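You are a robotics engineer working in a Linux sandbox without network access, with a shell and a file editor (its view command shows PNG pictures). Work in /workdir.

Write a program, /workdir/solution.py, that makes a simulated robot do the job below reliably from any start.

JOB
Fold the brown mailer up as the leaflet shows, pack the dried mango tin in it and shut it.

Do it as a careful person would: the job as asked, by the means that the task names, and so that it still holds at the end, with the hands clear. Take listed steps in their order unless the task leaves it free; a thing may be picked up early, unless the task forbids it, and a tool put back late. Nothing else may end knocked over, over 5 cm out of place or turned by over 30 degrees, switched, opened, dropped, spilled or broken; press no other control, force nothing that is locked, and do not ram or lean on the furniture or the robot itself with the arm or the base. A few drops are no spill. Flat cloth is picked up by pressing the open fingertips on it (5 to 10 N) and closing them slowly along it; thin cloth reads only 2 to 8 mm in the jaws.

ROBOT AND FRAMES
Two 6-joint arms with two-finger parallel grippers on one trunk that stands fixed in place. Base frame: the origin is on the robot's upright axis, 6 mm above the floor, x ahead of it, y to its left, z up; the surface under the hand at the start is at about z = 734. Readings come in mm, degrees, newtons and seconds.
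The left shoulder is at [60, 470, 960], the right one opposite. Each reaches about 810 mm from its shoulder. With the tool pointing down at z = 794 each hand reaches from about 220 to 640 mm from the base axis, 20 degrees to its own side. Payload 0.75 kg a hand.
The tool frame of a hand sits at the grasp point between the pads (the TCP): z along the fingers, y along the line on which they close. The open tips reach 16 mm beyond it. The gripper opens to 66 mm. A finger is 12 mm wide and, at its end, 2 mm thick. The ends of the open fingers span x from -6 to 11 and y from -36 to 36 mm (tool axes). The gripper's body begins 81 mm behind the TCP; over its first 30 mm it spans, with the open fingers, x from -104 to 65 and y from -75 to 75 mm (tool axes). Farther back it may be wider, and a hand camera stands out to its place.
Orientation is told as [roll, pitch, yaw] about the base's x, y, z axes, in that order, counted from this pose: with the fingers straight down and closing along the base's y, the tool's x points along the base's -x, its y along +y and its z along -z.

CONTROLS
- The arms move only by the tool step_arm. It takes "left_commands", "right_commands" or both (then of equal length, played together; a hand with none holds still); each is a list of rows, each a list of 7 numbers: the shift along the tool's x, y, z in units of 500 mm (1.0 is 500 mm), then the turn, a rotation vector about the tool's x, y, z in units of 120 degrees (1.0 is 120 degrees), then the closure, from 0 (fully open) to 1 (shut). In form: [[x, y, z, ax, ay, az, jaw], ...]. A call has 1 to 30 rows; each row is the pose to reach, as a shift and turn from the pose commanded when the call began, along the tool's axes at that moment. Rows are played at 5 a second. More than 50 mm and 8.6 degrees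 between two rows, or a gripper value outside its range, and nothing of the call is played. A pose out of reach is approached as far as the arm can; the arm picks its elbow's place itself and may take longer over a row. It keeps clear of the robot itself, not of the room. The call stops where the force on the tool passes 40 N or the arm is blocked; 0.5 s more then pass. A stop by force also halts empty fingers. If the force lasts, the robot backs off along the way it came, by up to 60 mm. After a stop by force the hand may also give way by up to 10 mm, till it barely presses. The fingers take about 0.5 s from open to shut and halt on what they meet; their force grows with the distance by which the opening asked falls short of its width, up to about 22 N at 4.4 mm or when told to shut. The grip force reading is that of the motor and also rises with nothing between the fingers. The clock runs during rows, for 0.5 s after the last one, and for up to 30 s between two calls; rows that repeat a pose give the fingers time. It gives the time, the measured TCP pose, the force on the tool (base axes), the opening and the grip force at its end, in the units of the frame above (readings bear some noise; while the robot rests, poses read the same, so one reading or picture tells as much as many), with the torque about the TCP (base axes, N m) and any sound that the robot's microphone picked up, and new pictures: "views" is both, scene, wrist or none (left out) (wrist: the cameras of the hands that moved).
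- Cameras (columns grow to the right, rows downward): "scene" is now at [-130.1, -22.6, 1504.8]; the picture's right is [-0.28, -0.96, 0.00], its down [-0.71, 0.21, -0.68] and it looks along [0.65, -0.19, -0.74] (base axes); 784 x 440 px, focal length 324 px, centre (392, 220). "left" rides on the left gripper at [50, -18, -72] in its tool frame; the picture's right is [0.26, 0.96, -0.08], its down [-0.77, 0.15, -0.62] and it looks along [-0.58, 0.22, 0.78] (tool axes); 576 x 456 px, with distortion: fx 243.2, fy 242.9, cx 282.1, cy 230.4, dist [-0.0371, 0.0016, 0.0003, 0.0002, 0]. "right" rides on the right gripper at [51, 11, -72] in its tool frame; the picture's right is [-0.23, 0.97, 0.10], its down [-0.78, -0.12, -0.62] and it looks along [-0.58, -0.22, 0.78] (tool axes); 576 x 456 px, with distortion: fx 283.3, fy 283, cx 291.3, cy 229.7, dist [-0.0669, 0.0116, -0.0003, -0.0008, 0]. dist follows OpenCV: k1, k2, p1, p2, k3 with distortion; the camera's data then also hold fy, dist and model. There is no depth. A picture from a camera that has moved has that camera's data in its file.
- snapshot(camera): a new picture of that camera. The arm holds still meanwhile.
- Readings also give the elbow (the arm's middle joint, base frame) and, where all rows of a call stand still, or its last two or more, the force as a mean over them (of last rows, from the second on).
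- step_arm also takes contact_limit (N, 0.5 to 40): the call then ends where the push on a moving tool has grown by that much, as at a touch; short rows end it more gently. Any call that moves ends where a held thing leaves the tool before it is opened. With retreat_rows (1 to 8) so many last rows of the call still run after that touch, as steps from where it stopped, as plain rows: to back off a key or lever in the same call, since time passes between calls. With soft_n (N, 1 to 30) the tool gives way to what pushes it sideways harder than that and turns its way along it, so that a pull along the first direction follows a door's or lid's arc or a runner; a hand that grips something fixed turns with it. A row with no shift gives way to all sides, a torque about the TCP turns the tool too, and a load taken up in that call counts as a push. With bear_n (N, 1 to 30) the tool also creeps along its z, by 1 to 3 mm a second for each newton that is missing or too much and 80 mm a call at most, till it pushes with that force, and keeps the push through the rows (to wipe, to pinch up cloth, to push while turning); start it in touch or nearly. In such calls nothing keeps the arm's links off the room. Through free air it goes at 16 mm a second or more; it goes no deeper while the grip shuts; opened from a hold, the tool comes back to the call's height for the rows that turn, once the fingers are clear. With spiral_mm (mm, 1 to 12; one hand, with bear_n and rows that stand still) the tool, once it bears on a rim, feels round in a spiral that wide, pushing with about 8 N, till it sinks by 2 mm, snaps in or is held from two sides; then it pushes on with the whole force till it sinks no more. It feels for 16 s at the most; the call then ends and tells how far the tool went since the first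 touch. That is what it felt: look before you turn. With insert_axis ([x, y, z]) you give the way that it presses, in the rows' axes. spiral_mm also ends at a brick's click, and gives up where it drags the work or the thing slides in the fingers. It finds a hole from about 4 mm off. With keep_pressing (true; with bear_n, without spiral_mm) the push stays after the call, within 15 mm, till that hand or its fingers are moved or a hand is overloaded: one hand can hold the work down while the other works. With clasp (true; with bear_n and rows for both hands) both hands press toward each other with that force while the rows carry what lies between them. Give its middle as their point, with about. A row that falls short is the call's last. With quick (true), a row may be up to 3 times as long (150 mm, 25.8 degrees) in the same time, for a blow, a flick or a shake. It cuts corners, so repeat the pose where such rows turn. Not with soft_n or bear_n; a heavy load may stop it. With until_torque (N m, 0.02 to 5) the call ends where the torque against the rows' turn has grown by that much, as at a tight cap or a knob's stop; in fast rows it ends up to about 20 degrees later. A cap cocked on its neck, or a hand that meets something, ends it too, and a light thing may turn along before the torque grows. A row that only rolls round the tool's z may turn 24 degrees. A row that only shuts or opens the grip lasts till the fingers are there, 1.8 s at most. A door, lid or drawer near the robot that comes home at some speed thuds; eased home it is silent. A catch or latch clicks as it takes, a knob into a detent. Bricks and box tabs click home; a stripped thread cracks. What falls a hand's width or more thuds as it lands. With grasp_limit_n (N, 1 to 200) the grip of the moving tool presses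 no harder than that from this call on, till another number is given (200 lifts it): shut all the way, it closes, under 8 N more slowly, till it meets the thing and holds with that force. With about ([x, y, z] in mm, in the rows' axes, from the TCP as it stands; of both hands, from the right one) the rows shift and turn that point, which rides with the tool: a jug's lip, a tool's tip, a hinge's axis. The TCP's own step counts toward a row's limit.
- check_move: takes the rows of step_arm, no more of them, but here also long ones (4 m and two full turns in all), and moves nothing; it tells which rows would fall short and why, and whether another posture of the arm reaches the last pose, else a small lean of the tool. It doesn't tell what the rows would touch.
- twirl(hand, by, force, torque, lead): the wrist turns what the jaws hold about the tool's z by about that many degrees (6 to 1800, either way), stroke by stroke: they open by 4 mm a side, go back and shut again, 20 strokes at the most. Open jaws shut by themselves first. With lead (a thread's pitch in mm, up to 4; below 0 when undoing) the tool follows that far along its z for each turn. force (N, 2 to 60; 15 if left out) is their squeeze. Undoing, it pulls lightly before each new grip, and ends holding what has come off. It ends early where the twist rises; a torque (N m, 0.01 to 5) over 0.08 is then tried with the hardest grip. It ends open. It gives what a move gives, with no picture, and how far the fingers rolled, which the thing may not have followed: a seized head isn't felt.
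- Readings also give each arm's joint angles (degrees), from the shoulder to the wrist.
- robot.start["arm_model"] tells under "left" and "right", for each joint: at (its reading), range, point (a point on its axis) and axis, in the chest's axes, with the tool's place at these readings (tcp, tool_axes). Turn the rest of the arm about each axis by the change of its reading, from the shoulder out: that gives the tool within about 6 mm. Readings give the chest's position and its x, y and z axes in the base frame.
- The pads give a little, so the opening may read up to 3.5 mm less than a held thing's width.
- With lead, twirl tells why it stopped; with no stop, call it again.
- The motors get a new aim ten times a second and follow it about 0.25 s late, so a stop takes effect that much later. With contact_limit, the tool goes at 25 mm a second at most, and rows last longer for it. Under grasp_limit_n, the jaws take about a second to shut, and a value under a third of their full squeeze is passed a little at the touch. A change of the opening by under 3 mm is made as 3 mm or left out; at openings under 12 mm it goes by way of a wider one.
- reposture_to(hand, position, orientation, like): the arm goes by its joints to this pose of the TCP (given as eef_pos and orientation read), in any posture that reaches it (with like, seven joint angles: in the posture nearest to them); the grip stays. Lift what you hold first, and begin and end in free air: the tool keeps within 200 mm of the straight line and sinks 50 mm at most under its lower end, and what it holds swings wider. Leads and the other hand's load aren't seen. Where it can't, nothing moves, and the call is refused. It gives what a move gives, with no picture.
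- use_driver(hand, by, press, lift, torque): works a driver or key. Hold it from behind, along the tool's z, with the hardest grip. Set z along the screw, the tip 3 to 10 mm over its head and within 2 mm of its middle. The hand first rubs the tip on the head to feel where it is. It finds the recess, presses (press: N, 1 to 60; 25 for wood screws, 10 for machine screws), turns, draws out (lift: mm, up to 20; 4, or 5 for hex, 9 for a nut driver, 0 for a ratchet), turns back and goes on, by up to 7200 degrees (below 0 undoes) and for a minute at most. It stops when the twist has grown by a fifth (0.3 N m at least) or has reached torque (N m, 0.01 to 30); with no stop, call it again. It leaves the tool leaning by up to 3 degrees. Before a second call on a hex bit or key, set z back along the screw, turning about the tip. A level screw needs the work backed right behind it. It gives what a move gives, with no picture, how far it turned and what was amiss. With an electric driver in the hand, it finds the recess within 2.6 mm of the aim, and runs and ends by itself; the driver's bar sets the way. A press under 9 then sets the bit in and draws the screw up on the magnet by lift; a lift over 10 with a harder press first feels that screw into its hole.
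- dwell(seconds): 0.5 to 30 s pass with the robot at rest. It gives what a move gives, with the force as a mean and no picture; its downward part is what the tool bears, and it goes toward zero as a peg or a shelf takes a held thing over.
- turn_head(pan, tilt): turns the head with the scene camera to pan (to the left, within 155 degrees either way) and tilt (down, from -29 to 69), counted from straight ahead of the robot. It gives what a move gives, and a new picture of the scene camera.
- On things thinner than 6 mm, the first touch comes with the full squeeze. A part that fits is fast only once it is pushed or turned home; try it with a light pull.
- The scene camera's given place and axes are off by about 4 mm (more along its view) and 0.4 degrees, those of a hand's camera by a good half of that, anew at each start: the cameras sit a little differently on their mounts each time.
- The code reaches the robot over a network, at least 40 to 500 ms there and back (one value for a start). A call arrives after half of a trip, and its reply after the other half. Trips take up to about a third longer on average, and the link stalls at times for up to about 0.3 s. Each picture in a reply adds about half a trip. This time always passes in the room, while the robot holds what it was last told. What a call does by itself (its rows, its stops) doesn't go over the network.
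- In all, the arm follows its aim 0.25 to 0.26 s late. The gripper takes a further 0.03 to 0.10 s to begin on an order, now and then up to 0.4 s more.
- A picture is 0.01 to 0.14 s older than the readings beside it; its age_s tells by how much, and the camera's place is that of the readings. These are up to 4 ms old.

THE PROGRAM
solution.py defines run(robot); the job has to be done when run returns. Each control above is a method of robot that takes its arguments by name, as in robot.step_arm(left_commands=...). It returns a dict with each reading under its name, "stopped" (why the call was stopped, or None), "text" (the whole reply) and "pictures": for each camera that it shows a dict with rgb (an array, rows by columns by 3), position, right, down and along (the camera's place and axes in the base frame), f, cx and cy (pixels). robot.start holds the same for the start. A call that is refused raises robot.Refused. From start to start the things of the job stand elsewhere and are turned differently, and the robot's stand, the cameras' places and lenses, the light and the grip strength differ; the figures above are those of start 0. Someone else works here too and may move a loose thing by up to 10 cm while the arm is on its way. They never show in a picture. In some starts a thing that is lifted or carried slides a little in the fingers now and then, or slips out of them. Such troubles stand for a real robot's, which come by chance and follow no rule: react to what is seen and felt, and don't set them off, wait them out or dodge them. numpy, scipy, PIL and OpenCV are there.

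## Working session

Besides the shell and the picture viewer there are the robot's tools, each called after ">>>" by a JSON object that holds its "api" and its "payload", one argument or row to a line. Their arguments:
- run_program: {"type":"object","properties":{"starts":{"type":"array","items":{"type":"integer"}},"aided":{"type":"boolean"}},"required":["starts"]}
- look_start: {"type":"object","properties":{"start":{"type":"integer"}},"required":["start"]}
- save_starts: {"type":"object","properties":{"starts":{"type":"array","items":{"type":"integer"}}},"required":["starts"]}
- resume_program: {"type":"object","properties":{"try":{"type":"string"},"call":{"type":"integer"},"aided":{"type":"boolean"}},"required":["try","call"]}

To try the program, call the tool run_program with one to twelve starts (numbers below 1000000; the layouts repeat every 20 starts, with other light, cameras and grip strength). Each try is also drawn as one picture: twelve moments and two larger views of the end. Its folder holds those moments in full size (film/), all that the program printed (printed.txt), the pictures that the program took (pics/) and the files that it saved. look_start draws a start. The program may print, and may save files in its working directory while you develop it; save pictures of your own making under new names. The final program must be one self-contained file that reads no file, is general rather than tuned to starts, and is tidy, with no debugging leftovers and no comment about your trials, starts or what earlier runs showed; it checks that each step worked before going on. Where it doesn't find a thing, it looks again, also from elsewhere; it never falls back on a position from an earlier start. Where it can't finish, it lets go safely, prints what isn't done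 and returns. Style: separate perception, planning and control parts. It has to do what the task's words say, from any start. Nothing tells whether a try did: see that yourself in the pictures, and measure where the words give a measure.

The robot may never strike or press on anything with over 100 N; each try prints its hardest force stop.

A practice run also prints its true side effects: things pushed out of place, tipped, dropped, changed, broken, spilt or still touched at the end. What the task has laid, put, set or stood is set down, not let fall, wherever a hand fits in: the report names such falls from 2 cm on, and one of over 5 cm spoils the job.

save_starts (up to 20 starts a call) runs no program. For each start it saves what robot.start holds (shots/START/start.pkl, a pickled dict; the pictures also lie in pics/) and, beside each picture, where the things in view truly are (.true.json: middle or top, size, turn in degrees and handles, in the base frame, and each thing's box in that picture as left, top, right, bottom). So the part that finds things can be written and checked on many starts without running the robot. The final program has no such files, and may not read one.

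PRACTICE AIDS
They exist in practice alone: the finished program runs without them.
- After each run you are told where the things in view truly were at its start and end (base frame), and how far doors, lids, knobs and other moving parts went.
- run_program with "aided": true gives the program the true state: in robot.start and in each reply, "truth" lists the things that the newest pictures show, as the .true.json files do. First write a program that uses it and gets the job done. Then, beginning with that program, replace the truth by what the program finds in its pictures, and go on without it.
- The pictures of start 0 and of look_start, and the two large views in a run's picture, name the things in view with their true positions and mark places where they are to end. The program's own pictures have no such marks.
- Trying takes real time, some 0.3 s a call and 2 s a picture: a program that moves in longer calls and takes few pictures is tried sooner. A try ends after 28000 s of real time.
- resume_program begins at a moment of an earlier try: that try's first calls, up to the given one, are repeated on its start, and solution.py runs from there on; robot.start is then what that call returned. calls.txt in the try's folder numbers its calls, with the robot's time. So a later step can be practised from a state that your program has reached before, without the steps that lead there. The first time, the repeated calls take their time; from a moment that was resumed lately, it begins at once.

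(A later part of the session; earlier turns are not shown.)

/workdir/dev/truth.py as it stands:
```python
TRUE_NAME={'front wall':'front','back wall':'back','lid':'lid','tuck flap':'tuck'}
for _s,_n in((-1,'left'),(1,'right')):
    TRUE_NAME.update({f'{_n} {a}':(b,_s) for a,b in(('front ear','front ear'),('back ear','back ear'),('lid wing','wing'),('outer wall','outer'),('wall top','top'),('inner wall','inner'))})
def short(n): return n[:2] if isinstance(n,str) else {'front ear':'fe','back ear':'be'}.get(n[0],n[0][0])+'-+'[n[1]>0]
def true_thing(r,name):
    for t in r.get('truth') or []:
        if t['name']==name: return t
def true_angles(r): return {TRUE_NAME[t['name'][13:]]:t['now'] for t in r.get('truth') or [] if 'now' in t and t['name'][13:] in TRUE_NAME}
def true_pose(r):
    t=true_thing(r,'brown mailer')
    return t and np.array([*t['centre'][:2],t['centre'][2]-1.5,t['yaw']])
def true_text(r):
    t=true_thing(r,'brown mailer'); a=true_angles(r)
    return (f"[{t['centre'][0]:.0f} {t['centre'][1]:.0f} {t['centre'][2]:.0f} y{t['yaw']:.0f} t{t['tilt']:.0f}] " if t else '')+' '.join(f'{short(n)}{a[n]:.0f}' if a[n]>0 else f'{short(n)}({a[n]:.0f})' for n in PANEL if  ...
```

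```bash
cd /workdir && cat src/50_plan.py src/55_choose.py
```

```text
# ======================================================================================
# Planning: the paths of the fingers, in the mailer's own frame
# ======================================================================================
HOLD, FEEL, CREASE_TORQUE = 20., 4., 1.3
HOVER, AJAR = 25., 7.
WALL_RADIUS, EARS_TOUCH = 38., 136.


def attitude(hand, heading=0., lean=0., back=0., spin=0.):
    """Tool axes: leaning to the hand's own side and back toward the robot, then turned by heading."""
    s = SIDE[hand]
    return about(Z, heading) @ about(X, -s * lean) @ about(Y, -back) @ about(Z, -s * spin) * [-1, 1, -1]


def rest_pose(hand):
    return Pose(np.array([270, 370 * SIDE[hand], 975.]), attitude(hand, spin=70), OPEN)


def watch_pose(hand, focus):
    return Pose(np.array([max(focus[0] - 25, 290), focus[1] + 190 * SIDE[hand], focus[2] + 180]),
                attitude(hand, 0, 34, -3, 70), OPEN)


def in_world(pose, mailer):
    return Pose(mailer.world(pose.p), mailer.axes @ pose.R, pose.gap, mailer.axes @ pose.push)


def in_mailer(pose, mailer):
    return Pose(mailer.local(pose.p), mailer.axes.T @ pose.R, pose.gap, mailer.axes.T @ pose.push)


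def shifted(pose, shift):
    return Pose(pose.p + shift, pose.R, pose.gap)


def tin_grip(hand, place, height, lean):
    """Across the tin's width, leaning along its length."""
    R = attitude(hand, place[2] - 90, lean, spin=90)
    return Pose(np.r_[place[:2], height + 21] + 11 * R[:, 2], R, OPEN)


class Hinge:
    """Polar coordinates round one crease, at some place along it."""

    def __init__(self, mailer, name, along):
        own, panel = mailer.unplaced(), PANELS[PANEL[name]]
        self.centre = own.locate(panel.parent, panel.pivot + along * abs(np.cross(panel.out, Z)))
        self.out, self.up = own.R[panel.parent] @ panel.out, own.R[panel.parent][:, 2]
        self.torque = CREASE_TORQUE * np.ptp(panel.outline @ np.cross(panel.out, Z)[:2])

    def radial(self, angle):
        return cos(angle) * self.out + sin(angle) * self.up

    def at(self, radius, angle, behind=0.):
        return self.centre + radius * self.radial(angle) - behind * self.radial(angle + 90)


def spatula(hand, out, tip, gap=OPEN, push=np.zeros(3), lean=54, back=0):
    """A hand that leans toward out, with the tip of its lower finger at tip."""
    R = attitude(hand, atan2(out[1], out[0]) - 90 * SIDE[hand], lean, back)
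    return Pose(tip - SIDE[hand] * R[:, 1] * gap / 2, R, gap, push)


def prise_paths(hand, lean, force):
    """Slide along the table against the end of the flat lid; lift it by friction; let go."""
    hinge, lever, arc = Hinge(FLAT, 'back', 0), 210, 160

    def pose(beyond, rise, inward=0., upward=0., lean=lean):
        angle = rise / lever / RAD
        return spatula(hand, Y, hinge.at(lever + beyond, angle), lean=lean,
                       push=upward * hinge.radial(angle + 90) - inward * hinge.radial(angle))

    lift = [pose(-5, 2 * share - 1, force, FEEL * (share - 1)) for share in np.linspace(.2, 1, 6) ** 2]
    lift += [pose(-5 - 2 * share, arc * share, force, hinge.torque / lever * min(4 * share, 1))
             for share in np.linspace(np.sqrt(2.5 / arc), 1, 9) ** 2]
    return [pose(9, 0, 0, -FEEL), pose(-5, -1, force, -FEEL)], lift, [pose(14, arc * .9), pose(16, 22, lean=54)]


def bending_path(hand, mailer):
    """Reach under the creased tuck and bend the lid farther up."""
    hinge = Hinge(mailer, 'back', 0)
    path = [spatula(hand, Y, hinge.at(radius, 0) + 3 * Z) for radius in (215, 156)]
    return path + fold_path(hand, hinge, 148, 10, 38, gap=OPEN) + [spatula(hand, Y, hinge.at(radius, 7)) for radius in (150, 225)]


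def chain_path(hand, mailer, angles):
    """Raise the back wall by pushing under the end of the lid, which gives a little at its own crease."""
    hinge, path = Hinge(mailer, 'back', 14), []
    for angle in angles:
        lid = Hinge(mailer.bent({'back': angle}), 'lid', 14)
        bend = min(.6 * angle, 20)
        path.append(spatula(hand, Y, lid.at(95, bend, 4), AJAR, lid.radial(bend + 90) * hinge.torque / 140))
    path += [fold_path(hand, hinge, radius, 90, 90)[0] for radius in (110, 75, WALL_RADIUS)]
    return [spatula(hand, Y, hinge.at(radius, 0) + 4 * Z, AJAR) for radius in (195, 153)] + path


def wall_pinch(hand, mailer, lean=0):
    """Astride the top of the front wall."""
    top = Hinge(mailer, 'front', -45 * SIDE[hand]).at(54, mailer['front'])
    return Pose(top - 20 * Z, attitude(hand, 90, lean, spin=90), 0)


def tilted(pose, side):
    """Lift the mailer a little, one of its sides more than the other."""
    return Pose(pose.p + 15 * Z, about(Y, -3 * side) @ pose.R, pose.gap)


def ear_path(hand, mailer, ear, last):
    """Come down behind an ear, sweep it far enough round to spring back square, and leave upward."""
    hinge = Hinge(mailer, ear, 76 if ear[0] == 'back ear' else -76)
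    out, path = ear[1] * X, []
    for angle in np.linspace(mailer[ear] - 22, last, 12):
        back = np.interp(angle, (30, 120), (0, 15) if ear[0] == 'back ear' else (18, 0))
        tip = np.r_[hinge.at(40, angle, 2 + 4 * abs(cos(angle)))[:2], np.interp(angle, (0, 80, 160), (11, 16, 13))]
        path.append(spatula(hand, out, tip, AJAR, hinge.radial(angle + 90) * hinge.torque / 40, 48, back))
    return [shifted(path[0], 30 * (Z + out))] + path + [shifted(path[-3], 50 * Z + 10 * out)]


def clamp_path(hand, mailer, side):
    """Pinch one back ear, bare or inside its wall, and push it down to draw the back wall upright; ease off; let go."""
    ear, first, path = PANEL['back ear', side], mailer['back'], []
    R = FLAT.bent({'back': 90, ('back ear', side): 90}).R[ear].T @ attitude(hand, 90 - 90 * side - 90 * SIDE[hand], 0, 32)
    for wall, rise, gap, down in ((0, 50, 36, 0), (0, 0, 36, 0), (0, 0, 0, 0), (88, 0, 0, 4), (88, 0, 0, 14),
                                  (85, -3, 0, 0), (85, -3, 36, 0), (85, 55, 36, 0)):
        own = mailer.unplaced().bent({'back': max(wall, first)})
        path.append(Pose(own.locate(ear, [120 * side, 77, CARD / 2]) + rise * Z, own.R[ear] @ R, gap, -down * Z))
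    return path


def loosen_path(hand, side):
    """Reach under a side that is held off the table, and bend it so that it stays off."""
    hinge, out = Hinge(FLAT, ('outer', side), -30), side * X
    path = [spatula(hand, out, hinge.at(radius, 0) + 3 * Z) for radius in (132, 96)]
    return path + fold_path(hand, hinge, 94, 14, 55, gap=OPEN) + [spatula(hand, out, hinge.at(135, 32))]


def standing_path(hand, mailer, side):
    """Stand a side up: by its far part while it is straight, by its outer wall once it is bent."""
    hinge, out = Hinge(FLAT, ('outer', side), -20), side * X
    if mailer['top', side] + mailer['inner', side] > 35:
        path = fold_path(hand, hinge, 37, mailer['outer', side], 80, gap=OPEN)
        return [shifted(path[0], 40 * out)] + path
    return [spatula(hand, out, hinge.at(radius, 0) + 5 * Z, AJAR) for radius in (135, 100)] + [
        fold_path(hand, hinge, radius, angle, angle)[0] for radius, angle in ((90, 20), (82, 45), (78, 68), (70, 88))]


def rolling_paths(hand, side):
    """Astride a standing side: tip its upper part over; roll that down and squeeze; rock it, should its tabs
    catch on the floor; stroke them into the slots; let go."""
    def astride(*rows):
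        return [spatula(hand, side * X, np.array([u * side, v, z]), gap, -push * side * X - down * Z, lean, back)
                for u, v, z, gap, lean, back, push, down in rows]

    return (astride((92, -20, 37, 55, 54, 0, 3, 0), (92, -20, 30, 51, 32, 6, 3, 2), (92, -20, 30, 51, 32, 6, 1, 2)),
            astride((92, -18, 27, 45, 18, 12, 1, 2), (92, -15, 21, 42, 8, 17, .5, 2), (92, -14, 13, 34, 3, 17, 0, 2),
                    (92, -14, 12, 20, 2, 17, 0, 1), (88, -14, 12, 0, 0, 17, 0, 1)),
            astride((88, -14, 13, 0, 9, 17, 0, 0), (88, -14, 12, 0, 0, 17, 0, 1)),
            astride((88, -14, 11, 0, 0, 17, 0, 10), (88, -12, 6, 0, 0, 17, 0, 16)),
            astride((100, -12, 9, 24, 0, 17, 0, 0), (112, -12, 11, OPEN, 0, 17, 0, 0), (112, -20, 95, OPEN, 4, 17, 0, 0)))


def seat_path(hand, side):
    """Press on the inner edge of a rolled side wall's top with the back of a finger; its tip could wedge in the crease."""
    return [spatula(hand, side * X, np.array([72 * side, 0, z]), 0, -down * Z, 45, 10) for z, down in ((78, 0), (52, 8), (50, 27))]


def prop_path(hand, side):
    """Press on the floor, then straighten up till the side of the gripper props the lid."""
    return [Pose(np.array([4 * side, -10, CARD + 1]), attitude(hand, 90 - 90 * side - 90 * SIDE[hand], 20, back, 90), 0, -HOLD * Z)
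            for back in (13, 0)]


def wing_path(hand, mailer, side, last):
    """Reach behind a wing and sweep it round, following the lid as it gives way; then come back out."""
    def pose(angle, radius, load):
        lid = min(mailer['lid'], np.interp(angle, (95, 160), (mailer['lid'], -30)))
        hinge = Hinge(mailer.bent({'lid': lid}), ('wing', side), 165)
        return spatula(hand, side * X, hinge.at(radius, angle, 2 + 5 * abs(cos(angle))), AJAR,
                       load * hinge.radial(angle + 90) * hinge.torque / radius, 56, np.interp(angle, (60, 140), (0, 12)))

    first = mailer['wing', side] - 25
    path = [pose(angle, np.interp(angle, (90, 160), (31, 35)), k > 0) for k, angle in enumerate(np.linspace(first, last, 13))]
    return [shifted(path[0], 35 * side * X)] + path, [pose(120, 34, 0), pose(80, 34, 0), pose(40, 60, 0)]


def packing_path(grip, side):
    """Take the tin low to the side of the tray, just over the wall, tilted clear of the lid, and down to the floor."""
    return [Pose(grip.p + [u * side, v, z], about(X, tilt) @ grip.R, 0, -down * Z) for u, v, z, tilt, down in (
        (185, -12, 16, 0, 0), (175, -12, 72, 9, 0), (0, -12, 72, 9, 0), (0, -8, 35, 5, 0), (0, -2, 12, 1, 0), (0, -1, CARD, 0, 6))]


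def lid_pose(hand, tip, gap, tilt, lean, push=np.zeros(3)):
    """Jaws across the lid's creases, with the tip of the front finger at tip."""
    R = about(X, tilt)
    return Pose(tip + R[:, 1] * gap / 2, R @ attitude(hand, 90, lean, spin=90), gap, push)


def shutting_path(hand, mailer):
    """Come down astride the lid's end so that one finger bends the tuck in; take both down till the tuck is inside."""
    path = []
    for lid, tuck, gap, tilt, lean, down in (
            (mailer['lid'], mailer['tuck'], 55, 4, 32, 0), (-8, 80, 55, 2, 30, 2), (-5, 102, 50, 0, 27, 4),
            (2, 118, 34, 0, 25, 5), (16, 120, 34, 0, 22, 5), (30, 120, 36, 2, 18, 4), (45, 120, 36, 15, 15, 3),
            (58, 120, 36, 28, 12, 2), (70, 116, 38, 38, 10, 2)):
        tip = Hinge(mailer.bent({'lid': lid}), 'tuck', -15 * SIDE[hand]).at(33, tuck, 2)
        path.append(lid_pose(hand, tip, gap, tilt, lean, -down * Z))
    return [shifted(path[0], 25 * Z)] + path


def pressing_path(hand):
    """Swing the front finger off the tuck while the other one presses the lid home."""
    return [lid_pose(hand, np.array([-15 * SIDE[hand], v, z]) - about(X, tilt)[:, 1] * gap, gap, tilt, 12, -down * Z)
            for v, z, gap, tilt, down in ((-17, 77, 40, 22, 3), (-19, 71, 54, 6, 4), (-22, 57, 56, 0, 6), (-22, 55, 56, 0, 14))]


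def braced(holder, path, share=.5):
    """The holding hand pushes back against a share of what the working hand pushes along the table."""
    return [holder._replace(push=holder.push - share * pose.push * [1, 1, 0]) for pose in path]


def fold_path(hand, hinge, radius, first, last, count=None, gap=AJAR):
    """Push a flap round its crease, against its spring."""
    return [spatula(hand, hinge.out, hinge.at(radius, angle, 2), gap,
                    hinge.radial(angle + 90) * hinge.torque / radius)
            for angle in np.linspace(first, last, count or int(abs(last - first) / 15) + 2)]


def overfold_path(hand, hinge, last):
    """Bend a wall far enough inward to spring back upright; toward the end its ears ride up on the side walls."""
    path = fold_path(hand, hinge, WALL_RADIUS, EARS_TOUCH, last, 4)
    return [pose._replace(push=pose.push * load) for pose, load in zip(path, (1, 1.5, 1.8, 1.8))]


# ======================================================================================
# Planning: choosing among poses and places.  A cost of 0 is roomy; one of 100 is tight.
# ======================================================================================
BLANK_MIDDLE = np.array([0, 55., 0])


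def lack(distance, margin):
    return np.maximum(margin - distance, 0) ** 2


def thinned(points, spacing=10):
    return points[np.unique(np.round(points / spacing), axis=0, return_index=True)[1]]


def body(hand, pose):
    return hand_points(hand, round(pose.gap)) @ pose.R.T + pose.p


def strain(hand, p, R):
    """The cost of nearing the joints' limits, a straight wrist or a straight arm."""
    q, spare = solve_joints(hand, p, R)
    room = np.minimum(q - JOINT_LOW, JOINT_HIGH - q)
    return lack(room * [1, 3, 1, .5, 1, 1], 15).sum(-1) + lack(abs(q[..., 4]), 18) + lack(spare, 15)


def crowding(hand, pose, points, margin, fingers=True):
    """The cost of a hand's nearing these points."""
    points = (points - pose.p) @ pose.R
    points = points[(abs(points - [-20, 0, -125]) < np.add([88, 76, 125], margin)).all(1)]
    boxes = hand_boxes(hand, round(pose.gap))[0 if fingers else 8:]
    nearest = box_distance(points, boxes).min(initial=margin)
    return lack(nearest, margin) + 20 * lack(nearest, 6)


def slid(mailer, shift, yaw):
    """The mailer shifted, and turned about the middle of its blank."""
    turned = mailer.placed(0, 0, mailer.yaw + yaw)
    return mailer.placed(*(mailer.world(BLANK_MIDDLE) + shift - turned.world(BLANK_MIDDLE))[:2], turned.yaw)


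class Planner:
    def __init__(self, belief):
        self.belief = belief

    def tin_points(self, place=None):
        place = self.belief.tin if place is None else place
        if place is None:
            return np.zeros((0, 3))
        return on_table(place, self.belief.x[2], grid(np.linspace(-.5, .5, 7), [-.5, 0, .5], [0, .5, 1]) * TIN)

    def room(self, hand, pose):
        """The cost of a hand's nearing the table, the robot's deck or the leaflet."""
        points, height, site = body(hand, pose), self.belief.x[2], self.belief.site
        cost = lack(points[32:, 2].min() - height, 12) + lack(box_distance(points, DECK).min(), 20)
        return cost + (lack(site.from_leaflet(points, height).min(), 25) if site else 0)

    def effort(self, hand, poses):
        return max(strain(hand, pose.p, pose.R) + self.room(hand, pose) for pose in poses)

    def footing(self, mailer):
        """The cost of the mailer's nearing the leaflet or the table's edge."""
        site, rim = self.belief.site, mailer.locate(EDGE_PANEL[::4], EDGE_POINT[::4])
        inland = site.inland(rim)
        return (lack(site.from_leaflet(rim, mailer.origin[2]).min(), 20) + lack(inland, 20).mean() / 20
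                + lack(inland[EDGE_PANEL[::4] == 0].min(), 20) / 10)

    def route(self, hand, start, goal, obstacles):
        """Poses between which the arm can swing by its joints from start to goal."""
        lifts = np.multiply([(0, 0, 0), (0, 0, 45), (0, 70, 20), (0, 20, 100), (-45, 0, 85), (0, 100, 160)], [1, SIDE[hand], 1])
        stops = [shifted(pose, lift) for pose in (start, goal) for lift in lifts]

        @lru_cache(maxsize=None)
        def leg(first, second):
            a, b, total = stops[first], stops[second], 0
            (qa, _), (qb, _) = solve_joints(hand, a.p, a.R), solve_joints(hand, b.p, b.R)
            for share in np.linspace(0, 1, int(norm(b.p - a.p) / 15 + norm(qb - qa) / 15) + 2)[1:-1]:
                chain = Chain(hand, qa + (qb - qa) * share)
                pose = Pose(chain.tip, chain.R, a.gap + (b.gap - a.gap) * share)
                total += (self.room(hand, pose) + crowding(hand, pose, obstacles, 20) + 1
                          + lack(body(hand, pose)[:, 2].min() - self.belief.x[2], 12))
            return total + strain(hand, b.p, b.R) / 10 * (first != second)

        last = len(lifts)
        way = min(([0, i, last + k, last] for i, k in product(range(last), repeat=2)),
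                  key=lambda way: sum(map(leg, way, way[1:])) + 3 * len(set(way)))
        return [stops[k] for k in dict.fromkeys(way)][1:]

    def holder(self, hand, spots, states, other_poses):
        """How to press on one of these spots, clear of the other hand and of the card as it moves."""
        mailer = states[0]
        other = thinned(np.vstack([body(OTHER[hand], in_world(pose, mailer)) for pose in other_poses]))
        card = thinned(np.vstack([state.surface() for state in states] + [self.tin_points()]))
        card = card[card[:, 2] > mailer.origin[2] + 10]

        def cost(pose):
            pose = in_world(pose, mailer)
            return (self.effort(hand, [pose, shifted(pose, HOVER * Z)]) + crowding(hand, pose, other, 30) / 4
                    + crowding(hand, pose, card, 16) / 2)

        options = [Pose(np.r_[spot, CARD + 1], attitude(hand, -mailer.yaw, lean, back), 0, -HOLD * Z)
                   for spot, lean, back in product(spots, (40, 30, 20, 10, 0), (0, 15))]
        return min(options, key=cost)

    def drag(self, goal):
        """The next stroke that slides the flat blank toward goal: a spot for each hand, and the blank's states."""
        mailer = self.belief.mailer
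        shift, yaw = goal.world(BLANK_MIDDLE) - mailer.world(BLANK_MIDDLE), wrap(goal.yaw - mailer.yaw)
        spots = np.vstack([grid([-55, 0, 55], [-30, 30, 83, 135, 195], [CARD + 1]),
                           grid([-117, 117], [-30, 30], [CARD + 1]), grid([-55, 55], [-84], [CARD + 1])])
        apart, options = norm(spots[:, None] - spots, axis=-1), []
        for share, angle in product((1, .5, 0), {np.clip(yaw, -most, most) for most in (110, 80, 50, 25, 0)}):
            states = [slid(mailer, shift * share * t, angle * t) for t in np.linspace(0, 1, 13)]
            cost = max(map(self.footing, states[1:])) - share * norm(shift) - 2 * abs(angle)
            single = {hand: np.array([self.effort(hand, [drag_pose(hand, state, spot) for state in states[::6]])
                                      + sum(lack(self.belief.site.inland(state.world(spot)), 30) for state in states[::6])
                                      for spot in spots]) for hand in HANDS}
            y = np.array([state.world(spots)[:, 1] for state in states])
            pairs = (single['left'][:, None] + single['right'] + lack((y[:, :, None] - y[:, None]).min(0), 80)
                     + lack(apart, 170) / 50 + abs(apart - 200) / 50)
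            left, right = np.unravel_index(pairs.argmin(), pairs.shape)
            options.append((cost + pairs.min(), {'left': spots[left], 'right': spots[right]}, states))
            for hand in HANDS if angle == 0 else ():
                alone = single[hand] + norm(spots - BLANK_MIDDLE, axis=1) / 20
                options.append((cost + alone.min() + 30, {hand: spots[alone.argmin()]}, states))
        return min((option for option in options if norm(option[2][-1].state - mailer.state) > 1),
                   key=lambda option: option[0])[1:]

    def station(self, mailer, yaws, middle, trials):
        """Where the mailer should lie, near one of these yaws, for the hands to take the trial poses."""
        def cost(x, y, yaw):
            state = centred(x, y, yaw)
            return (self.footing(state) + abs(wrap(yaw - mailer.yaw)) / 3
                    + norm([(x - 370) / 25, y / 15, wrap(yaw, 90) / 4]) ** 2
                    + sum(self.effort(hand, [shifted(in_world(pose, state), dx * X) for dx in (-12, 12)])
                          + lack(self.belief.site.inland(state.world(pose.p)), 30) for hand, pose in trials(state)))

        def centred(x, y, yaw):
            return mailer.placed(*(np.array([x, y]) - mailer.placed(0, 0, yaw).world(middle)[:2]), yaw)

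        places = grid(np.arange(270, 460, 20), np.arange(-75, 76, 25), np.add.outer(yaws, [-16, -8, 0, 8, 16]).ravel())
        return centred(*min(places, key=lambda place: cost(*place)))

    def tin_grips(self, places):
        """The ways of holding the tin at each of these places in turn, cheapest first: cost, hand, poses."""
        options = []
        for hand, flip, lean in product(HANDS, (0, 180), (-20, 0, 10, 20, 30)):
            poses = [tin_grip(hand, place + flip * Z, self.belief.x[2], lean) for place in places]
            rolls = [solve_joints(hand, pose.p, pose.R)[0][5] for pose in poses]
            cost = self.effort(hand, poses + [shifted(pose, 70 * Z) for pose in poses])
            options.append((cost + abs(lean) / 5 + np.abs(rolls).max() / 30 + lack(-np.ptp(rolls), -150), hand, flip, lean))
        return min(options)

    def parking(self, states, trials, box):
        """A place for the tin, out of the way of this work and fit to take it into the box; None if it is there."""
        site, tin, height = self.belief.site, self.belief.tin, self.belief.x[2]
        busy = [slid(a, (b.world(BLANK_MIDDLE) - a.world(BLANK_MIDDLE)) * t, wrap(b.yaw - a.yaw) * r).surface()
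                for a, b in zip(states, states[1:]) for t, r in grid(np.linspace(0, 1, 4), np.linspace(0, 1, 7))]
        busy = thinned(np.vstack(busy + [body(hand, pose) for hand, pose in trials]), 25)
        busy = busy[busy[:, 2] < height + 70]

        def cost(place):
            corners = tin_corners(place, height)
            near = box_distance((busy - np.r_[place[:2], height]) @ about(Z, place[2]), TIN_BOX).min()
            return (lack(near, 40) / 4 + lack(site.inland(corners).min(), 45) / 4
                    + lack(site.from_leaflet(corners, height).min(), 30))

        def handling(place):
            return min(self.tin_grips([place, box + flip * Z])[0] for flip in (0, 180))

        if cost(tin) - lack(site.inland(tin_corners(tin, height)).min(), 45) / 4 + handling(tin) < 60:
            return None
        places = grid(np.arange(230, 620, 25), np.arange(-500, 501, 25), tin[2] + np.arange(-90, 90, 22.5))
        places = places[(site.inland(places) > 40) & (norm((places - box)[:, :2], axis=1) > 220)]
        costs = np.array([cost(place) + norm((place - tin) / [25, 25, 15]) for place in places])
        return places[min(np.argsort(costs)[:40], key=lambda k: costs[k] + handling(places[k])
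                          + self.tin_grips([tin, places[k]])[0])]


def drag_pose(hand, mailer, spot):
    return Pose(mailer.world(spot), attitude(hand, lean=35), 0, -12 * Z)


def crosswise_trials(mailer):
    back = 'left' if mailer.axes[1, 1] > 0 else 'right'
    return [(back, spatula(back, Y, np.array([0, v, 2]))) for v in (278, 20)] + [
        (OTHER[back], spatula(OTHER[back], -Y, np.array([0, v, 2]))) for v in (-122, -20)] + [
        (OTHER[back], Pose(np.array([0, 160, 4]), attitude(OTHER[back], -mailer.yaw, 40)))]


def lengthwise_trials(mailer):
    return [(hand, spatula(hand, -SIDE[hand] * X, np.array([-SIDE[hand] * u, v, z]), gap, lean=lean, back=back))
            for hand in HANDS for u, v, z, gap, lean, back in (
                (214, 0, 2, OPEN, 54, 0), (125, -70, 15, 0, 45, 0), (55, 40, 15, 0, 50, 0), (90, -15, 20, 0, 0, 15))]


def drag_paths(spots, states):
    """Each hand presses on its spot, pulls along against the table's friction and keeps the blank taut."""
    paths, middle = {}, np.mean(list(spots.values()), 0)
    for hand, spot in spots.items():
        paths[hand] = [drag_pose(hand, b, spot)._replace(
            push=4 * unit(b.world(spot) - a.world(spot)) + b.axes @ unit(spot - middle) * 1.5 - 12 * Z)
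            for a, b in zip(states, states[1:])]
    return paths
```

```bash
cd /workdir && cat src/30_arm.py src/60_control.py src/47_eyes.py
```

```text
# ======================================================================================
# Model of the arms
# ======================================================================================
HANDS = ('left', 'right')
OTHER = {'left': 'right', 'right': 'left'}
SIDE = {'left': 1, 'right': -1}
SHOULDER = {hand: np.array([60.1, 470 * SIDE[hand], 959.9]) for hand in HANDS}
UPPER_ARM, FOREARM, HAND_LENGTH = np.array([60., 0, 300]), 300., 199.7
JOINT_LOW, JOINT_HIGH = np.array([-175, -104, 2, -175, -105, -175]), np.array([175, 70, 178, 175, 126, 175])
TIP = np.array([3.4, 0, 16.5])
OPEN = 66.
DECK = np.array([[[-300, -600, 840], [155, 600, 895]]], float)

Pose = namedtuple('Pose', 'p R gap push', defaults=(0., np.zeros(3)))
Pose.__doc__ = 'A hand: the point between its fingertips, its axes, its opening, the force it exerts.'


class Chain:
    """The links of one arm at the joint angles q."""

    def __init__(self, hand, q):
        s = -SIDE[hand]
        steps = turn([s * q[0] * Z, q[1] * Y, q[2] * Y, s * q[3] * Z, q[4] * Y, s * q[5] * Z])
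        frames = [steps[0]]
        for step in steps[1:]:
            frames.append(frames[-1] @ step)
        self.upper, self.fore, self.R = frames[1], frames[2], frames[5]
        self.elbow = SHOULDER[hand] + self.upper @ UPPER_ARM
        self.wrist = self.elbow + self.fore[:, 2] * FOREARM
        self.tcp = self.wrist + self.R[:, 2] * HAND_LENGTH
        self.tip = self.tcp + self.R @ TIP
        self.axes = apply(np.array(frames), [s * Z, Y, Y, s * Z, Y, s * Z])
        joints = np.array([SHOULDER[hand]] * 2 + [self.elbow] + [self.wrist] * 3)
        self.levers = np.cross(self.axes, self.tip - joints)


def solve_joints(hand, tip, R):
    """Joint angles for fingertip poses, and how far each is from the end of the arm's reach."""
    s, upper, crank = -SIDE[hand], norm(UPPER_ARM), atan2(UPPER_ARM[0], UPPER_ARM[2])
    wrist = tip - R @ (TIP + Z * HAND_LENGTH) - SHOULDER[hand]
    span = norm(wrist, axis=-1)
    waist, slope = atan2(wrist[..., 1], wrist[..., 0]), acos(wrist[..., 2] / span)
    near = acos((upper ** 2 + span ** 2 - FOREARM ** 2) / (2 * upper * span))
    far = acos((FOREARM ** 2 + span ** 2 - upper ** 2) / (2 * FOREARM * span))
    W = np.swapaxes(about(Z, waist) @ about(Y, slope + far), -1, -2) @ R
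    q = [s * waist, slope - near - crank, near + far + crank, s * atan2(W[..., 1, 2], W[..., 0, 2]),
         acos(W[..., 2, 2]), s * atan2(W[..., 2, 1], -W[..., 2, 0])]
    return np.stack(q, -1), upper + FOREARM - span


def flipped_wrist(q):
    return wrap(q * [1, 1, 1, 1, -1, 1] + [0, 0, 0, 180, 0, 180])


@lru_cache(maxsize=512)
def hand_boxes(hand, gap):
    """Boxes round a hand, as low and high corners from its fingertips: fingers first, camera last."""
    slices = [(-8, 8, 9, -16, 0), (-15, 12, 16, -32, -16), (-22, 18, 22, -50, -32), (-30, 26, 25, -96, -50)]
    boxes = [[(x0, min(s * gap / 2, s * (gap / 2 + thick)), z0), (x1, max(s * gap / 2, s * (gap / 2 + thick)), z1)]
             for x0, x1, thick, z0, z1 in slices for s in (-1, 1)]
    eye = -15 * SIDE[hand]
    boxes += [[(-26, -76, -128), (24, 76, -94)], [(-44, -22, -165), (22, 22, -96)],
              [(-32, -32, -250), (30, 32, -160)], [(-108, -23, -158), (-44, 23, -102)],
              [(24, eye - 20, -118), (66, eye + 20, -82)]]
    return np.array(boxes, float)


@lru_cache(maxsize=512)
def hand_points(hand, gap):
    """Points on the outside of a hand, from its fingertips: 32 on the fingers, then the body."""
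    rings = [(-5, 5, 2, 0), (-13, 10, 11, -22), (-21, 17, 22, -47), (-30, 26, 25, -73)]
    fingers = [(x, s * (gap / 2 + y), z)
               for x0, x1, thick, z in rings for s in (-1, 1) for x in (x0, x1) for y in (0, thick)]
    body = [grid(*(np.linspace(a, b, int((b - a) / 30) + 2) for a, b in zip(*box)))
            for box in hand_boxes(hand, gap)[8:]]
    return np.vstack([fingers] + body)


def box_distance(points, boxes):
    """The distance from each point to the nearest box; below zero inside."""
    beyond = np.maximum(boxes[:, 0] - points[..., None, :], points[..., None, :] - boxes[:, 1])
    return (norm(np.maximum(beyond, 0), axis=-1) + np.minimum(beyond.max(-1), 0)).min(-1)


def box_hides(eye, points, boxes):
    """Whether any box lies between the eye and each point."""
    way = (points - eye)[:, None, None] + 1e-9
    cuts = (boxes - eye) / way
    return (np.maximum(cuts.min(2).max(-1), 0) < np.minimum(cuts.max(2).min(-1), 1)).any(1)


# ======================================================================================
# Control
# ======================================================================================
JOINT_STIFFNESS = np.array([60, 275, 275, 78, 110, 10.4]) * 1000 * RAD
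JOINT_SAG = np.array([0, -.38, .15, .15, -.2, 0])
JOINT_FRICTION = np.array([.08, .85, .33, .2, .2, .2])
FIRM_PUSH = 17.5
ROWS_PER_CALL, ROW_TURN = 30, 5.6


def tool_axes(orientation):
    return Rotation.from_euler('xyz', orientation, degrees=True).as_matrix() * [-1, 1, -1]


def read_joints(reply, hand):
    return np.delete(np.array(reply[hand + '_joint angles'], float), 2)


def blend(a, b, share):
    return Pose(a.p + (b.p - a.p) * share, turn(turn_between(a.R, b.R) * share) @ a.R,
                a.gap + (b.gap - a.gap) * share, a.push + (b.push - a.push) * share)


class Drive:
    """Turns the wanted joint angles of one soft arm into the rows that bring it there."""

    def __init__(self, hand, reply):
        self.hand, self.gap = hand, float(reply[hand + '_width'])
        self.anchor(reply)

    def anchor(self, reply):
        self.q, self.push = read_joints(reply, self.hand), np.zeros(3)
        self.sense = self.load = np.zeros(6)
        self.sent = np.array(reply[self.hand + '_eef_pos'], float), tool_axes(reply[self.hand + '_orientation'])

    def realign(self, reply):
        """In free air the arm rests where it is wanted; if not, the robot holds another aim than the one sent."""
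        q = read_joints(reply, self.hand)
        wanted, found = Chain(self.hand, self.q), Chain(self.hand, q)
        astray = norm(found.tip - wanted.tip) > 9 or norm(turn_between(wanted.R, found.R)) > 2.5
        if astray:
            aim = Chain(self.hand, q + JOINT_SAG + JOINT_FRICTION * self.sense)
            self.q, self.sent = q, (aim.tcp, aim.R)
        return astray

    def rows(self, steps):
        """Each joint is told to go farther by its sag, its share of the push and, unless it bears firmly, its friction."""
        (p, R), rows = self.sent, []
        for q, self.gap, self.push in steps:
            load = Chain(self.hand, q).levers @ self.push / JOINT_STIFFNESS
            self.sense = np.clip(self.sense + (q + load - self.q - self.load) / .06, -1, 1)
            self.sense *= norm(self.push) < FIRM_PUSH
            self.q, self.load = q, load
            aim = Chain(self.hand, q + JOINT_SAG + JOINT_FRICTION * self.sense + load)
            self.sent = aim.tcp, aim.R
            rows.append(np.r_[(aim.tcp - p) @ R / 500, turn_between(R, aim.R) @ R / 120,
                              np.clip(1 - self.gap / OPEN, 0, 1)].tolist())
        return rows


class Arms:
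    """Moves the true fingertips, as the belief places them."""

    def __init__(self, robot, belief):
        self.robot, self.belief, self.reply = robot, belief, robot.start
        self.drives = {hand: Drive(hand, robot.start) for hand in HANDS}
        self.clicks = 0

    def aim(self, hand):
        drive = self.drives[hand]
        return Pose(*self.belief.true_pose(hand, drive.q), drive.gap, drive.push)

    def actual(self, hand):
        return Pose(*self.belief.true_pose(hand, read_joints(self.reply, hand)), self.reply[hand + '_width'])

    def joints(self, hand, pose, near=None):
        """The joint readings at which the hand truly has this pose."""
        p, R = pose.p, pose.R
        for _ in range(3):
            q, spare = solve_joints(hand, p, R)
            if near is not None:
                q = min(q, flipped_wrist(q), key=lambda option: abs(option - near).sum())
            error = self.belief.arm_error(hand, q)
            p, R = pose.p - error[:3], turn(-error[3:]) @ pose.R
        if spare < 0:
            raise Setback(f'out of reach of the {hand} arm')
        return q

    def move(self, paths, stride=30, twist=ROW_TURN, **options):
        """Go through poses on straight lines, the hands in step; stride and twist are per row."""
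        poses = {hand: self.aim(hand) for hand in paths}
        joints = {hand: self.drives[hand].q for hand in paths}
        steps = {hand: [] for hand in paths}
        for k in range(max(map(len, paths.values()))):
            legs = {hand: (poses[hand], path[min(k, len(path) - 1)]) for hand, path in paths.items()}
            count = 1 + int(max(max(norm(b.p - a.p) / stride, norm(turn_between(a.R, b.R)) / twist,
                                    norm(b.push - a.push) / 4, abs(b.gap - a.gap) / 20)
                                for a, b in legs.values()))
            for (hand, (a, b)), i in product(legs.items(), range(count)):
                poses[hand] = pose = blend(a, b, (i + 1) / count)
                joints[hand] = self.joints(hand, pose, joints[hand])
                steps[hand].append((joints[hand], pose.gap, pose.push))
        self.play(steps, **options)

    def swing(self, routes, retries=2):
        """Go through free air by the joints; a route lists joint angles with openings."""
        steps = {hand: [] for hand in routes}
        for hand, route in routes.items():
            q, gap = self.drives[hand].q, self.drives[hand].gap
            for goal, goal_gap in route:
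                links = [Chain(hand, q + (goal - q) * share) for share in np.linspace(0, 1, 9)]
                count = 1 + int(8 * max(max(norm(b.tcp - a.tcp) / 32, norm(turn_between(a.R, b.R)) / ROW_TURN,
                                            abs(goal - q).max() / 120) for a, b in zip(links, links[1:])))
                steps[hand] += [(q + (goal - q) * share, gap + (goal_gap - gap) * share, np.zeros(3))
                                for share in np.arange(1, count + 1) / count]
                q, gap = goal, goal_gap
        self.play(steps)
        astray = {hand: route[-1:] for hand, route in routes.items() if self.drives[hand].realign(self.reply)}
        if astray and not retries:
            raise Setback('an arm does not arrive')
        if astray:
            self.swing(astray, retries - 1)

    def bears(self, hand):
        """Whether something holds the fingertips up from where the motors would take them."""
        drive = self.drives[hand]
        return Chain(hand, read_joints(self.reply, hand)).tip[2] - Chain(hand, drive.q + drive.load).tip[2] > 2.5

    def land(self, poses):
        """Lower the fingertips till they bear on what lies at these poses, and learn their height from it."""
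        depths = dict.fromkeys(poses, 4)
        while max(depths.values()) < 20:
            self.move({hand: [shifted(pose, -depths[hand] * Z)] for hand, pose in poses.items()}, stride=9)
            floating = [hand for hand in poses if not self.bears(hand)]
            if not floating:
                for hand, pose in poses.items():
                    if self.actual(hand).p[2] > pose.p[2] + 10:
                        raise Setback(f'the {hand} hand came down on something')
                for hand, height in [(hand, pose.p[2] - self.belief.x[2]) for hand, pose in poses.items()]:
                    self.belief.touch(hand, read_joints(self.reply, hand), height)
                return
            depths.update({hand: depths[hand] + 3 for hand in floating})
        raise Setback('the fingers found nothing to bear on')

    def pictures(self):
        self.play({hand: [(drive.q, drive.gap, drive.push)] for hand, drive in self.drives.items()}, views='both')
        return self.reply

    def play(self, steps, pause=0, **options):
        """Send the steps in as few calls as may be, and carry on where a call ends early for a harmless reason."""
        length = max(map(len, steps.values())) + pause
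        steps = {hand: rows + rows[-1:] * (length - len(rows)) for hand, rows in steps.items()}
        first = 0
        while first < length:
            for hand, rows in steps.items():
                options[hand + '_commands'] = copy(self.drives[hand]).rows(rows[first:first + ROWS_PER_CALL])
            try:
                self.reply = self.robot.step_arm(**options)
            except self.robot.Refused as refusal:
                raise Setback(f'a move was refused ({refusal})') from refusal
            self.clicks += str(self.reply.get('heard')).count('click')
            reason = self.reply['stopped']
            short = re.search(r'out of reach.*?row (\d+).*?(?:short by ([\d.]+) mm|$)', self.reply['text'], re.M)
            last = re.search(r'row (\d+)', reason) if reason else short
            played = int(last.group(1)) if last else ROWS_PER_CALL
            for hand, rows in steps.items():
                self.drives[hand].rows(rows[first:first + played])
            wanted = {hand: (drive.q, drive.gap, drive.push) for hand, drive in self.drives.items()}
            for hand in HANDS if reason else ():
                self.drives[hand].anchor(self.reply)
            first += played
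            if reason and 'left the tool' in reason:
                self.play({hand: [(self.drives[hand].q * (1 - share) + q * share, gap, push * share) for share in (.25, .5, .75, 1)]
                           for hand, (q, gap, push) in wanted.items()})
            elif reason or short and float(short.group(2) or 99) > 4:
                raise Setback(f'the move was {reason or "out of reach"}')


class Eyes:
    """Keeps the belief up to date from the pictures of all three cameras."""

    def __init__(self, belief):
        self.belief = belief

    def views(self, reply):
        for hand in HANDS:
            self.belief.arrive(hand, read_joints(reply, hand))
        return [View(name, reply, self.belief) for name in ('scene',) + HANDS]

    def survey(self, reply):
        """Find the flat blank, the table, the leaflet and the tin with nothing known before."""
        belief, views = self.belief, self.views(reply)
        x, y, yaw = find_blank(views[0], TABLE_HEIGHT)
        creases = np.zeros(N_MAILER - 4)
        belief.reset(belief.part['mailer'], np.r_[x, y, TABLE_HEIGHT, yaw, creases], np.r_[12, 10, 14, 3, creases + .3])
        for chosen in (views[:1], views):
            fit = Fit(belief, chosen, {})
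            fit.refine()
            if fit.quality < .45:
                raise Setback('the flat mailer is not to be seen')
            fit.commit(belief)
        belief.site = Site(views, belief.mailer)
        belief.tin = find_tin(views, belief.mailer, belief.site.free)

    def locate_tin(self, reply):
        self.belief.tin = None
        self.belief.tin = find_tin(self.views(reply), self.belief.mailer, self.belief.site.free)
        if self.belief.tin is None:
            raise Setback('the tin is not to be seen')

    def explain(self, views, outcome, share, reach):
        """Fit the mailer on the guess that this share of the outcome came about and it slid no farther than reach."""
        belief = self.belief.twin()
        belief.loosen(reach / 2, reach / 6)
        fit = Fit(belief, views, {name: share * angle + (1 - share) * belief.x[crease(name)] for name, angle in outcome.items()})
        if reach:
            step = np.sqrt(reach * .3)
            fit.slide(np.arange(-reach, reach + 1, step), np.arange(-reach, reach + 1, 1.5 * step) / 3, step * .6)
        fit.refine((.6, .35, .2, .1, 0, 0) if reach else (1, .6, .35, .2, .1, 0, 0))
        changes = [fit.scan(name) for name in outcome if name[0] != 'top' and fit.quality > .35]
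        return fit, not any(changes)

    def track(self, reply, outcome):
        """Find the mailer again and measure the creases that were to be bent to the angles in outcome."""
        views, fits = self.views(reply), []
        for reach in (0, 30, 120):
            for share in (1, 0, .5) if outcome else (1,):
                fit, steady = self.explain(views, outcome, share, reach)
                fits.append((fit.score(fit.arrange()) + 8 * (share == 1), fit))
                if steady and fit.quality > .78:
                    break
            fit = max(fits, key=lambda entry: entry[0])[1]
            if fit.quality > .65:
                break
        if fit.quality < .5:
            raise Setback('the mailer is not where it should be')
        fit.commit(self.belief)
        return fit
```

View /workdir/runs/089_start17/film.png

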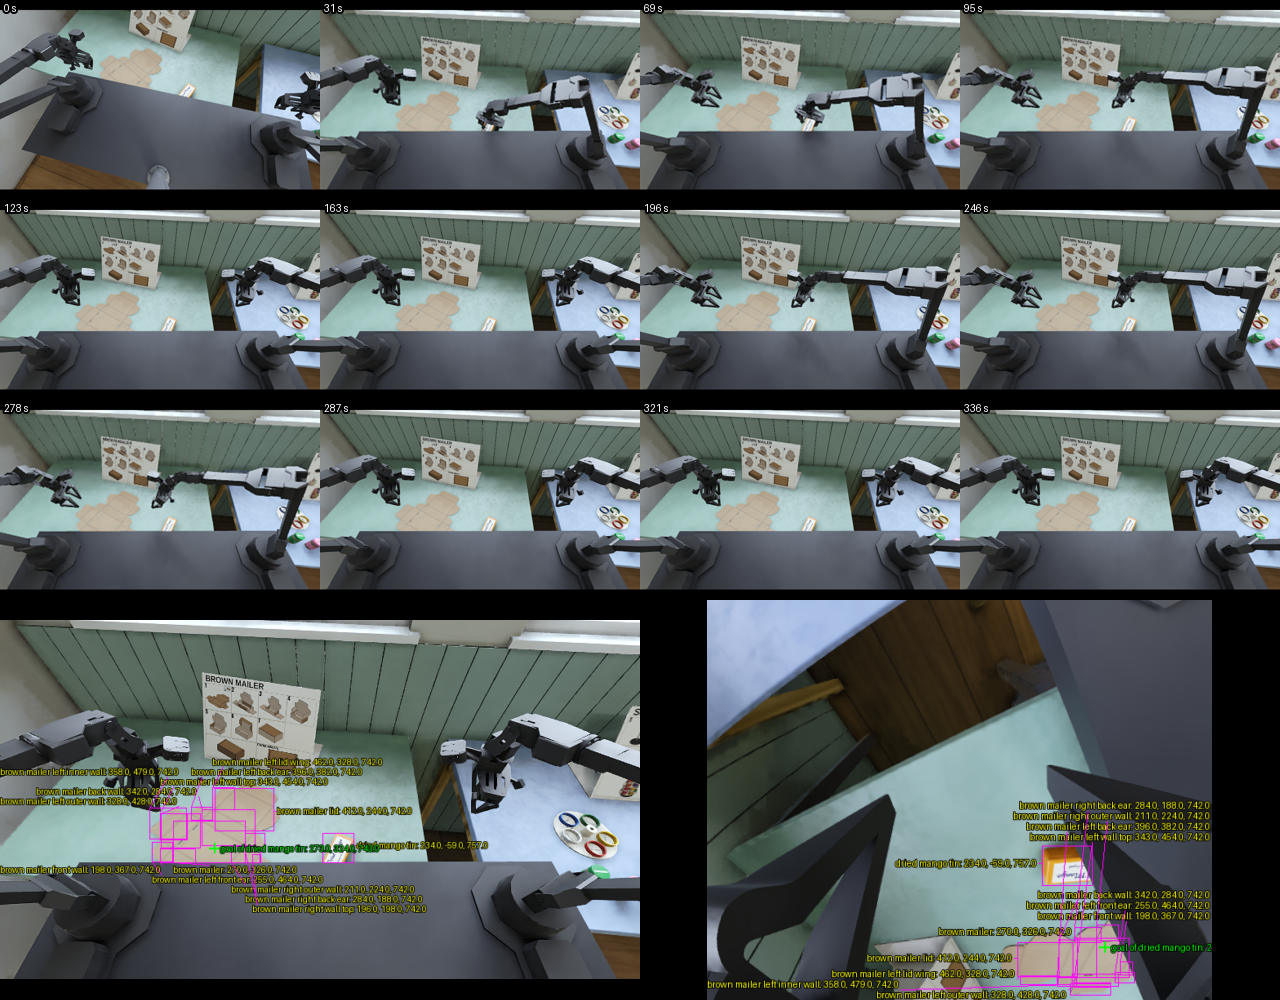

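```bash
cd /workdir && cat dev/mk.sh dev/full.py; ls dev; cat dev/harness.py 2>/dev/null | head -120; cat dev/lib.py
```

```text
#!/bin/bash
# usage: mk.sh [run call] < experiment
cd /workdir/dev; (cat ../src/*.py truth.py harness.py; if [ -n "$1" ]; then echo "RESUME=('$1',$2)"; else echo RESUME=None; fi; cat -) > ../solution.py; python3 -c "exec(open('../solution.py').read())"
ATTEMPTS=5
def main(j):
    if not RESUME: j.survey()
    j.complete()
    print('\nSTEP END',[s.name for s in j.undone()])
base0.py
brief.py
camu.py
crop.py
ctl0.py
e_back.py
e_side.py
exp0.py
fits.pkl
full.py
harness.py
kin0.py
last.sh
lib.py
meanimg.py
mk.sh
model0.py
mont.py
outline.py
pre_side.py
seg.sh
st.py
steps.sh
sub.py
survey.py
t1.py
t10.py
t11.py
t12.py
t13.py
t14.py
t15.py
t16.py
t2.py
t20.py
t21.py
t3.py
t4.py
t5.py
t6.py
t7.py
t8.py
t9.py
tr.py
truth.py
# ---------------- development harness (not part of the final program)
import pickle,os,sys,traceback,time
from copy import deepcopy
class Tap:
    verbose=False
    def __init__(s,robot,n=0): s._r=robot; s.start=robot.start; s.Refused=robot.Refused; s.n=n; s.log={}; s.keep(robot.start); s.job=None
    def keep(s,r): s.last=r; s.log[s.n]={**{k:v for k,v in r.items() if k not in('pictures','arm_model')},'v2':1,'pics':list(r.get('pictures') or [])}
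    def snap(s):
        j=s.job
        if j:
            b=dict(j.belief.__dict__); b['P']=b['P'].copy(); b['x']=b['x'].copy(); b['last_tip']=dict(b['last_tip']); b['site']=b['site'] and b['site'].__dict__
            s.log[s.n]['state']=(b,{h:deepcopy(d.__dict__) for h,d in j.arms.drives.items()},{k:(('M',v.state) if isinstance(v,Mailer) else ('V',deepcopy(v))) for k,v in j.__dict__.items() if k not in('robot','belief','arms','eyes','plan') and not callable(v)})
    def __getattr__(s,name):
        def f(**k):
            s.snap(); quiet=k.get('views')
            if Tap.verbose>=2 and name=='step_arm' and not quiet: k['views']='scene' if Tap.verbose==2 else 'both'
            r=getattr(s._r,name)(**k); s.n+=1; s.keep(r); s.log[s.n]['call']=(name,k)
            for l in r['text'].split('\n'):
                if any(w in l for w in('sound','heard','leant','out of reach','stopped','click')): print('   !',s.n,l[:170])
            if Tap.verbose and name=='step_arm' and not quiet:
                j=s.job; m=j.mailer
                def one(h):
                    p,R=j.belief.true_pose(h,read_joints(r,h)); w=r[h+'_width']; I=lambda v:','.join(str(int(round(x))) for x in v)
                    e=(p-j.belief.true_pose(h,s.aims[h])[0])@m.axes if h in s.__dict__.get('aims',{}) else 0*p
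                    return f"{h[0]}({I(m.local(p+SIDE[h]*R[:,1]*w/2))})e({I(e)})w{w:.0f} F({I(np.array(r[h+'_wrist_force'])@m.axes)})"
                note(*[one(h) for h in HANDS if h+'_commands' in k ])
            return r
        return f
TAP=None
_rows=Drive.rows
def _rw(self,steps):
    if TAP and len(steps): TAP.__dict__.setdefault('aims',{})[self.hand]=steps[-1][0]
    return _rows(self,steps)
Drive.rows=_rw
def note(*a):
    print(f"#{TAP.n} {TAP.last['time']:.0f}s",*a,'|',true_text(TAP.last))
def belief_text(m): return f"[{m.origin[0]:.0f} {m.origin[1]:.0f} {m.origin[2]+1.5:.0f} y{wrap(m.yaw):.0f}] "+' '.join(f'{short(n)}{m[n]:.0f}' if m[n]>0 else f'{short(n)}({m[n]:.0f})' for n in list(PANEL)[1:] if abs(m[n])>2)
_track=Eyes.track
def _tr(self,*a,**k):
    try: f=_track(self,*a,**k)
    except Setback as e: note('LOOK FAILED',e); raise
    note(f'look q{f.quality:.2f}',belief_text(self.belief.mailer)); return f
Eyes.track=_tr
_att=Job.attempt
def _at(self,step):
    print(f'STEP #{TAP.n} {TAP.last["time"]:.0f}s {step.name}'); _att(self,step)
    m=self.mailer; a=true_angles(TAP.last)
    print('  =>',true_text(TAP.last) if a else belief_text(m),'WRONG '*any(abs(m[n]-a[n])>9 for n in a)+' '.join(f'{short(n)}{m[n]:.0f}' for n in a if abs(m[n]-a[n])>9))
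Job.attempt=_at
def restore(j,log,n):
    b,_,o=log[n]['state']; d=log[n-(0 if 'v2' in log[n] else 1)]['state'][1]; j.belief.__dict__.update(deepcopy(b))
    if b['site']: j.belief.site=Site.__new__(Site); j.belief.site.__dict__.update(b['site'])
    for h in HANDS:
        j.arms.drives[h].__dict__.update(d[h])
        if log[n]['stopped'] and 'v2' not in log[n]: j.arms.drives[h].anchor(log[n])
    for k,(t,v) in o.items(): setattr(j,k,Mailer(v) if t=='M' else v)
def run(robot):
    global TAP
    np.set_printoptions(suppress=True,precision=1,linewidth=200)
    TAP=Tap(robot,RESUME[1] if RESUME else 0)
    try:
        j=TAP.job=Job(TAP)
        if RESUME: restore(j,pickle.load(open(f'/workdir/runs/{RESUME[0]}/log.pkl','rb')),RESUME[1])
        main(j)
    except Exception: print(''.join(l+'\n' for l in traceback.format_exc().split('\n')[4:] if '^^' not in l))
    TAP.snap(); pickle.dump(TAP.log,open('log.pkl','wb')); print(' '*2500)
# loads the sources for offline work
import glob,pickle,json,sys,os,time
for _f in sorted(glob.glob('/workdir/src/*.py')): exec(compile(open(_f).read(),_f,'exec'))
np.set_printoptions(suppress=True,precision=2,linewidth=200)
exec(open('/workdir/dev/truth.py').read())
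def overlay(view,mailer,scale=1):
    im=np.clip(view.rgb[...,::-1]*230/view.white,0,255).astype('u1').copy(); e=Edges(view,mailer)
    im=cv2.resize(im,None,fx=scale,fy=scale,interpolation=cv2.INTER_CUBIC)
    for p,r in zip(e.pixels,e.rim): cv2.circle(im,tuple(np.round((p+.5)*scale-.5).astype(int)),1,(255,0,0) if r else (0,0,255),-1)
    return im if view.name=='scene' else im[::-1,::-1].copy()
def tile(ims,cols,out='/tmp/m.png',scale=1,names=None):
    ims=[cv2.resize(i,None,fx=scale,fy=scale,interpolation=cv2.INTER_AREA) for i in ims]
    H=max(i.shape[0] for i in ims);W=max(i.shape[1] for i in ims); M=np.zeros((-(-len(ims)//cols)*H,cols*W,3),'u1')
    for k,i in enumerate(ims):
        if names: cv2.putText(i,str(names[k]),(3,14),0,.5,(0,0,255),1)
        M[k//cols*H:k//cols*H+i.shape[0],k%cols*W:k%cols*W+i.shape[1]]=i
    cv2.imwrite(out,M)
def shot(i):
    s=pickle.load(open(f'/workdir/shots/{i}/start.pkl','rb')); t=json.load(open(f'/workdir/shots/{i}/pics/000_scene.true.json'))
    s['truth']=t if isinstance(t,list) else t['things']; return s
def loadpic(f):
    p=json.load(open(f[:-4]+'.json')); p={k:(np.array(v) if isinstance(v,list) else v) for k,v in p.items()}
    p['rgb']=cv2.imread(f)[...,::-1].copy(); return p
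@lru_cache(4)
def runlog(run): return pickle.load(open('/workdir/runs/'+run+'/log.pkl','rb'))
def reply(run,n):
    d='/workdir/runs/'+run; L=runlog(run); r=dict(L[n]); r['pictures']={c:loadpic(sorted(glob.glob(f'{d}/pics/*_{c}.png'),key=lambda f:int(os.path.basename(f).split('_')[0]))[-sum(c in L[k]['pics'] for k in L if k>=n)]) for c in r['pics']}; return r
def job_at(run,n):
    """the job as it was after call n had been dealt with"""
    g={}; src=open('/workdir/dev/harness.py').read(); i=src.index('def restore'); k=src.index('def run')
    from copy import deepcopy; globals()['deepcopy']=deepcopy; exec(src[i:k],globals())
    r=reply(run,n)
    class R: start=r
    j=Job(R); restore(j,pickle.load(open('/workdir/runs/'+run+'/log.pkl','rb')),n); return j
exec(open('/workdir/dev/truth.py').read())
def clearance(hand,pose,mailer,skip=()):
    """nearest card to fingers and to body; pose in the mailer's frame"""
    own=mailer.unplaced(); k=np.r_[FACE_PANEL,EDGE_PANEL]; pts=own.locate(k,np.vstack([FACE_POINT,EDGE_POINT]))
    keep=~np.isin(k,[PANEL[n] for n in skip])&(pts[:,2]>6); k=k[keep]; q=(pts[keep]-pose.p)@pose.R; B=hand_boxes(hand,round(pose.gap)); out=''
    for name,b in (('fing',B[:8]),('body',B[8:])):
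        d=box_distance(q,b); i=d.argmin(); out+=f' {name} {d[i]:.0f} {short(list(PANEL)[k[i]])}'
    return out
```

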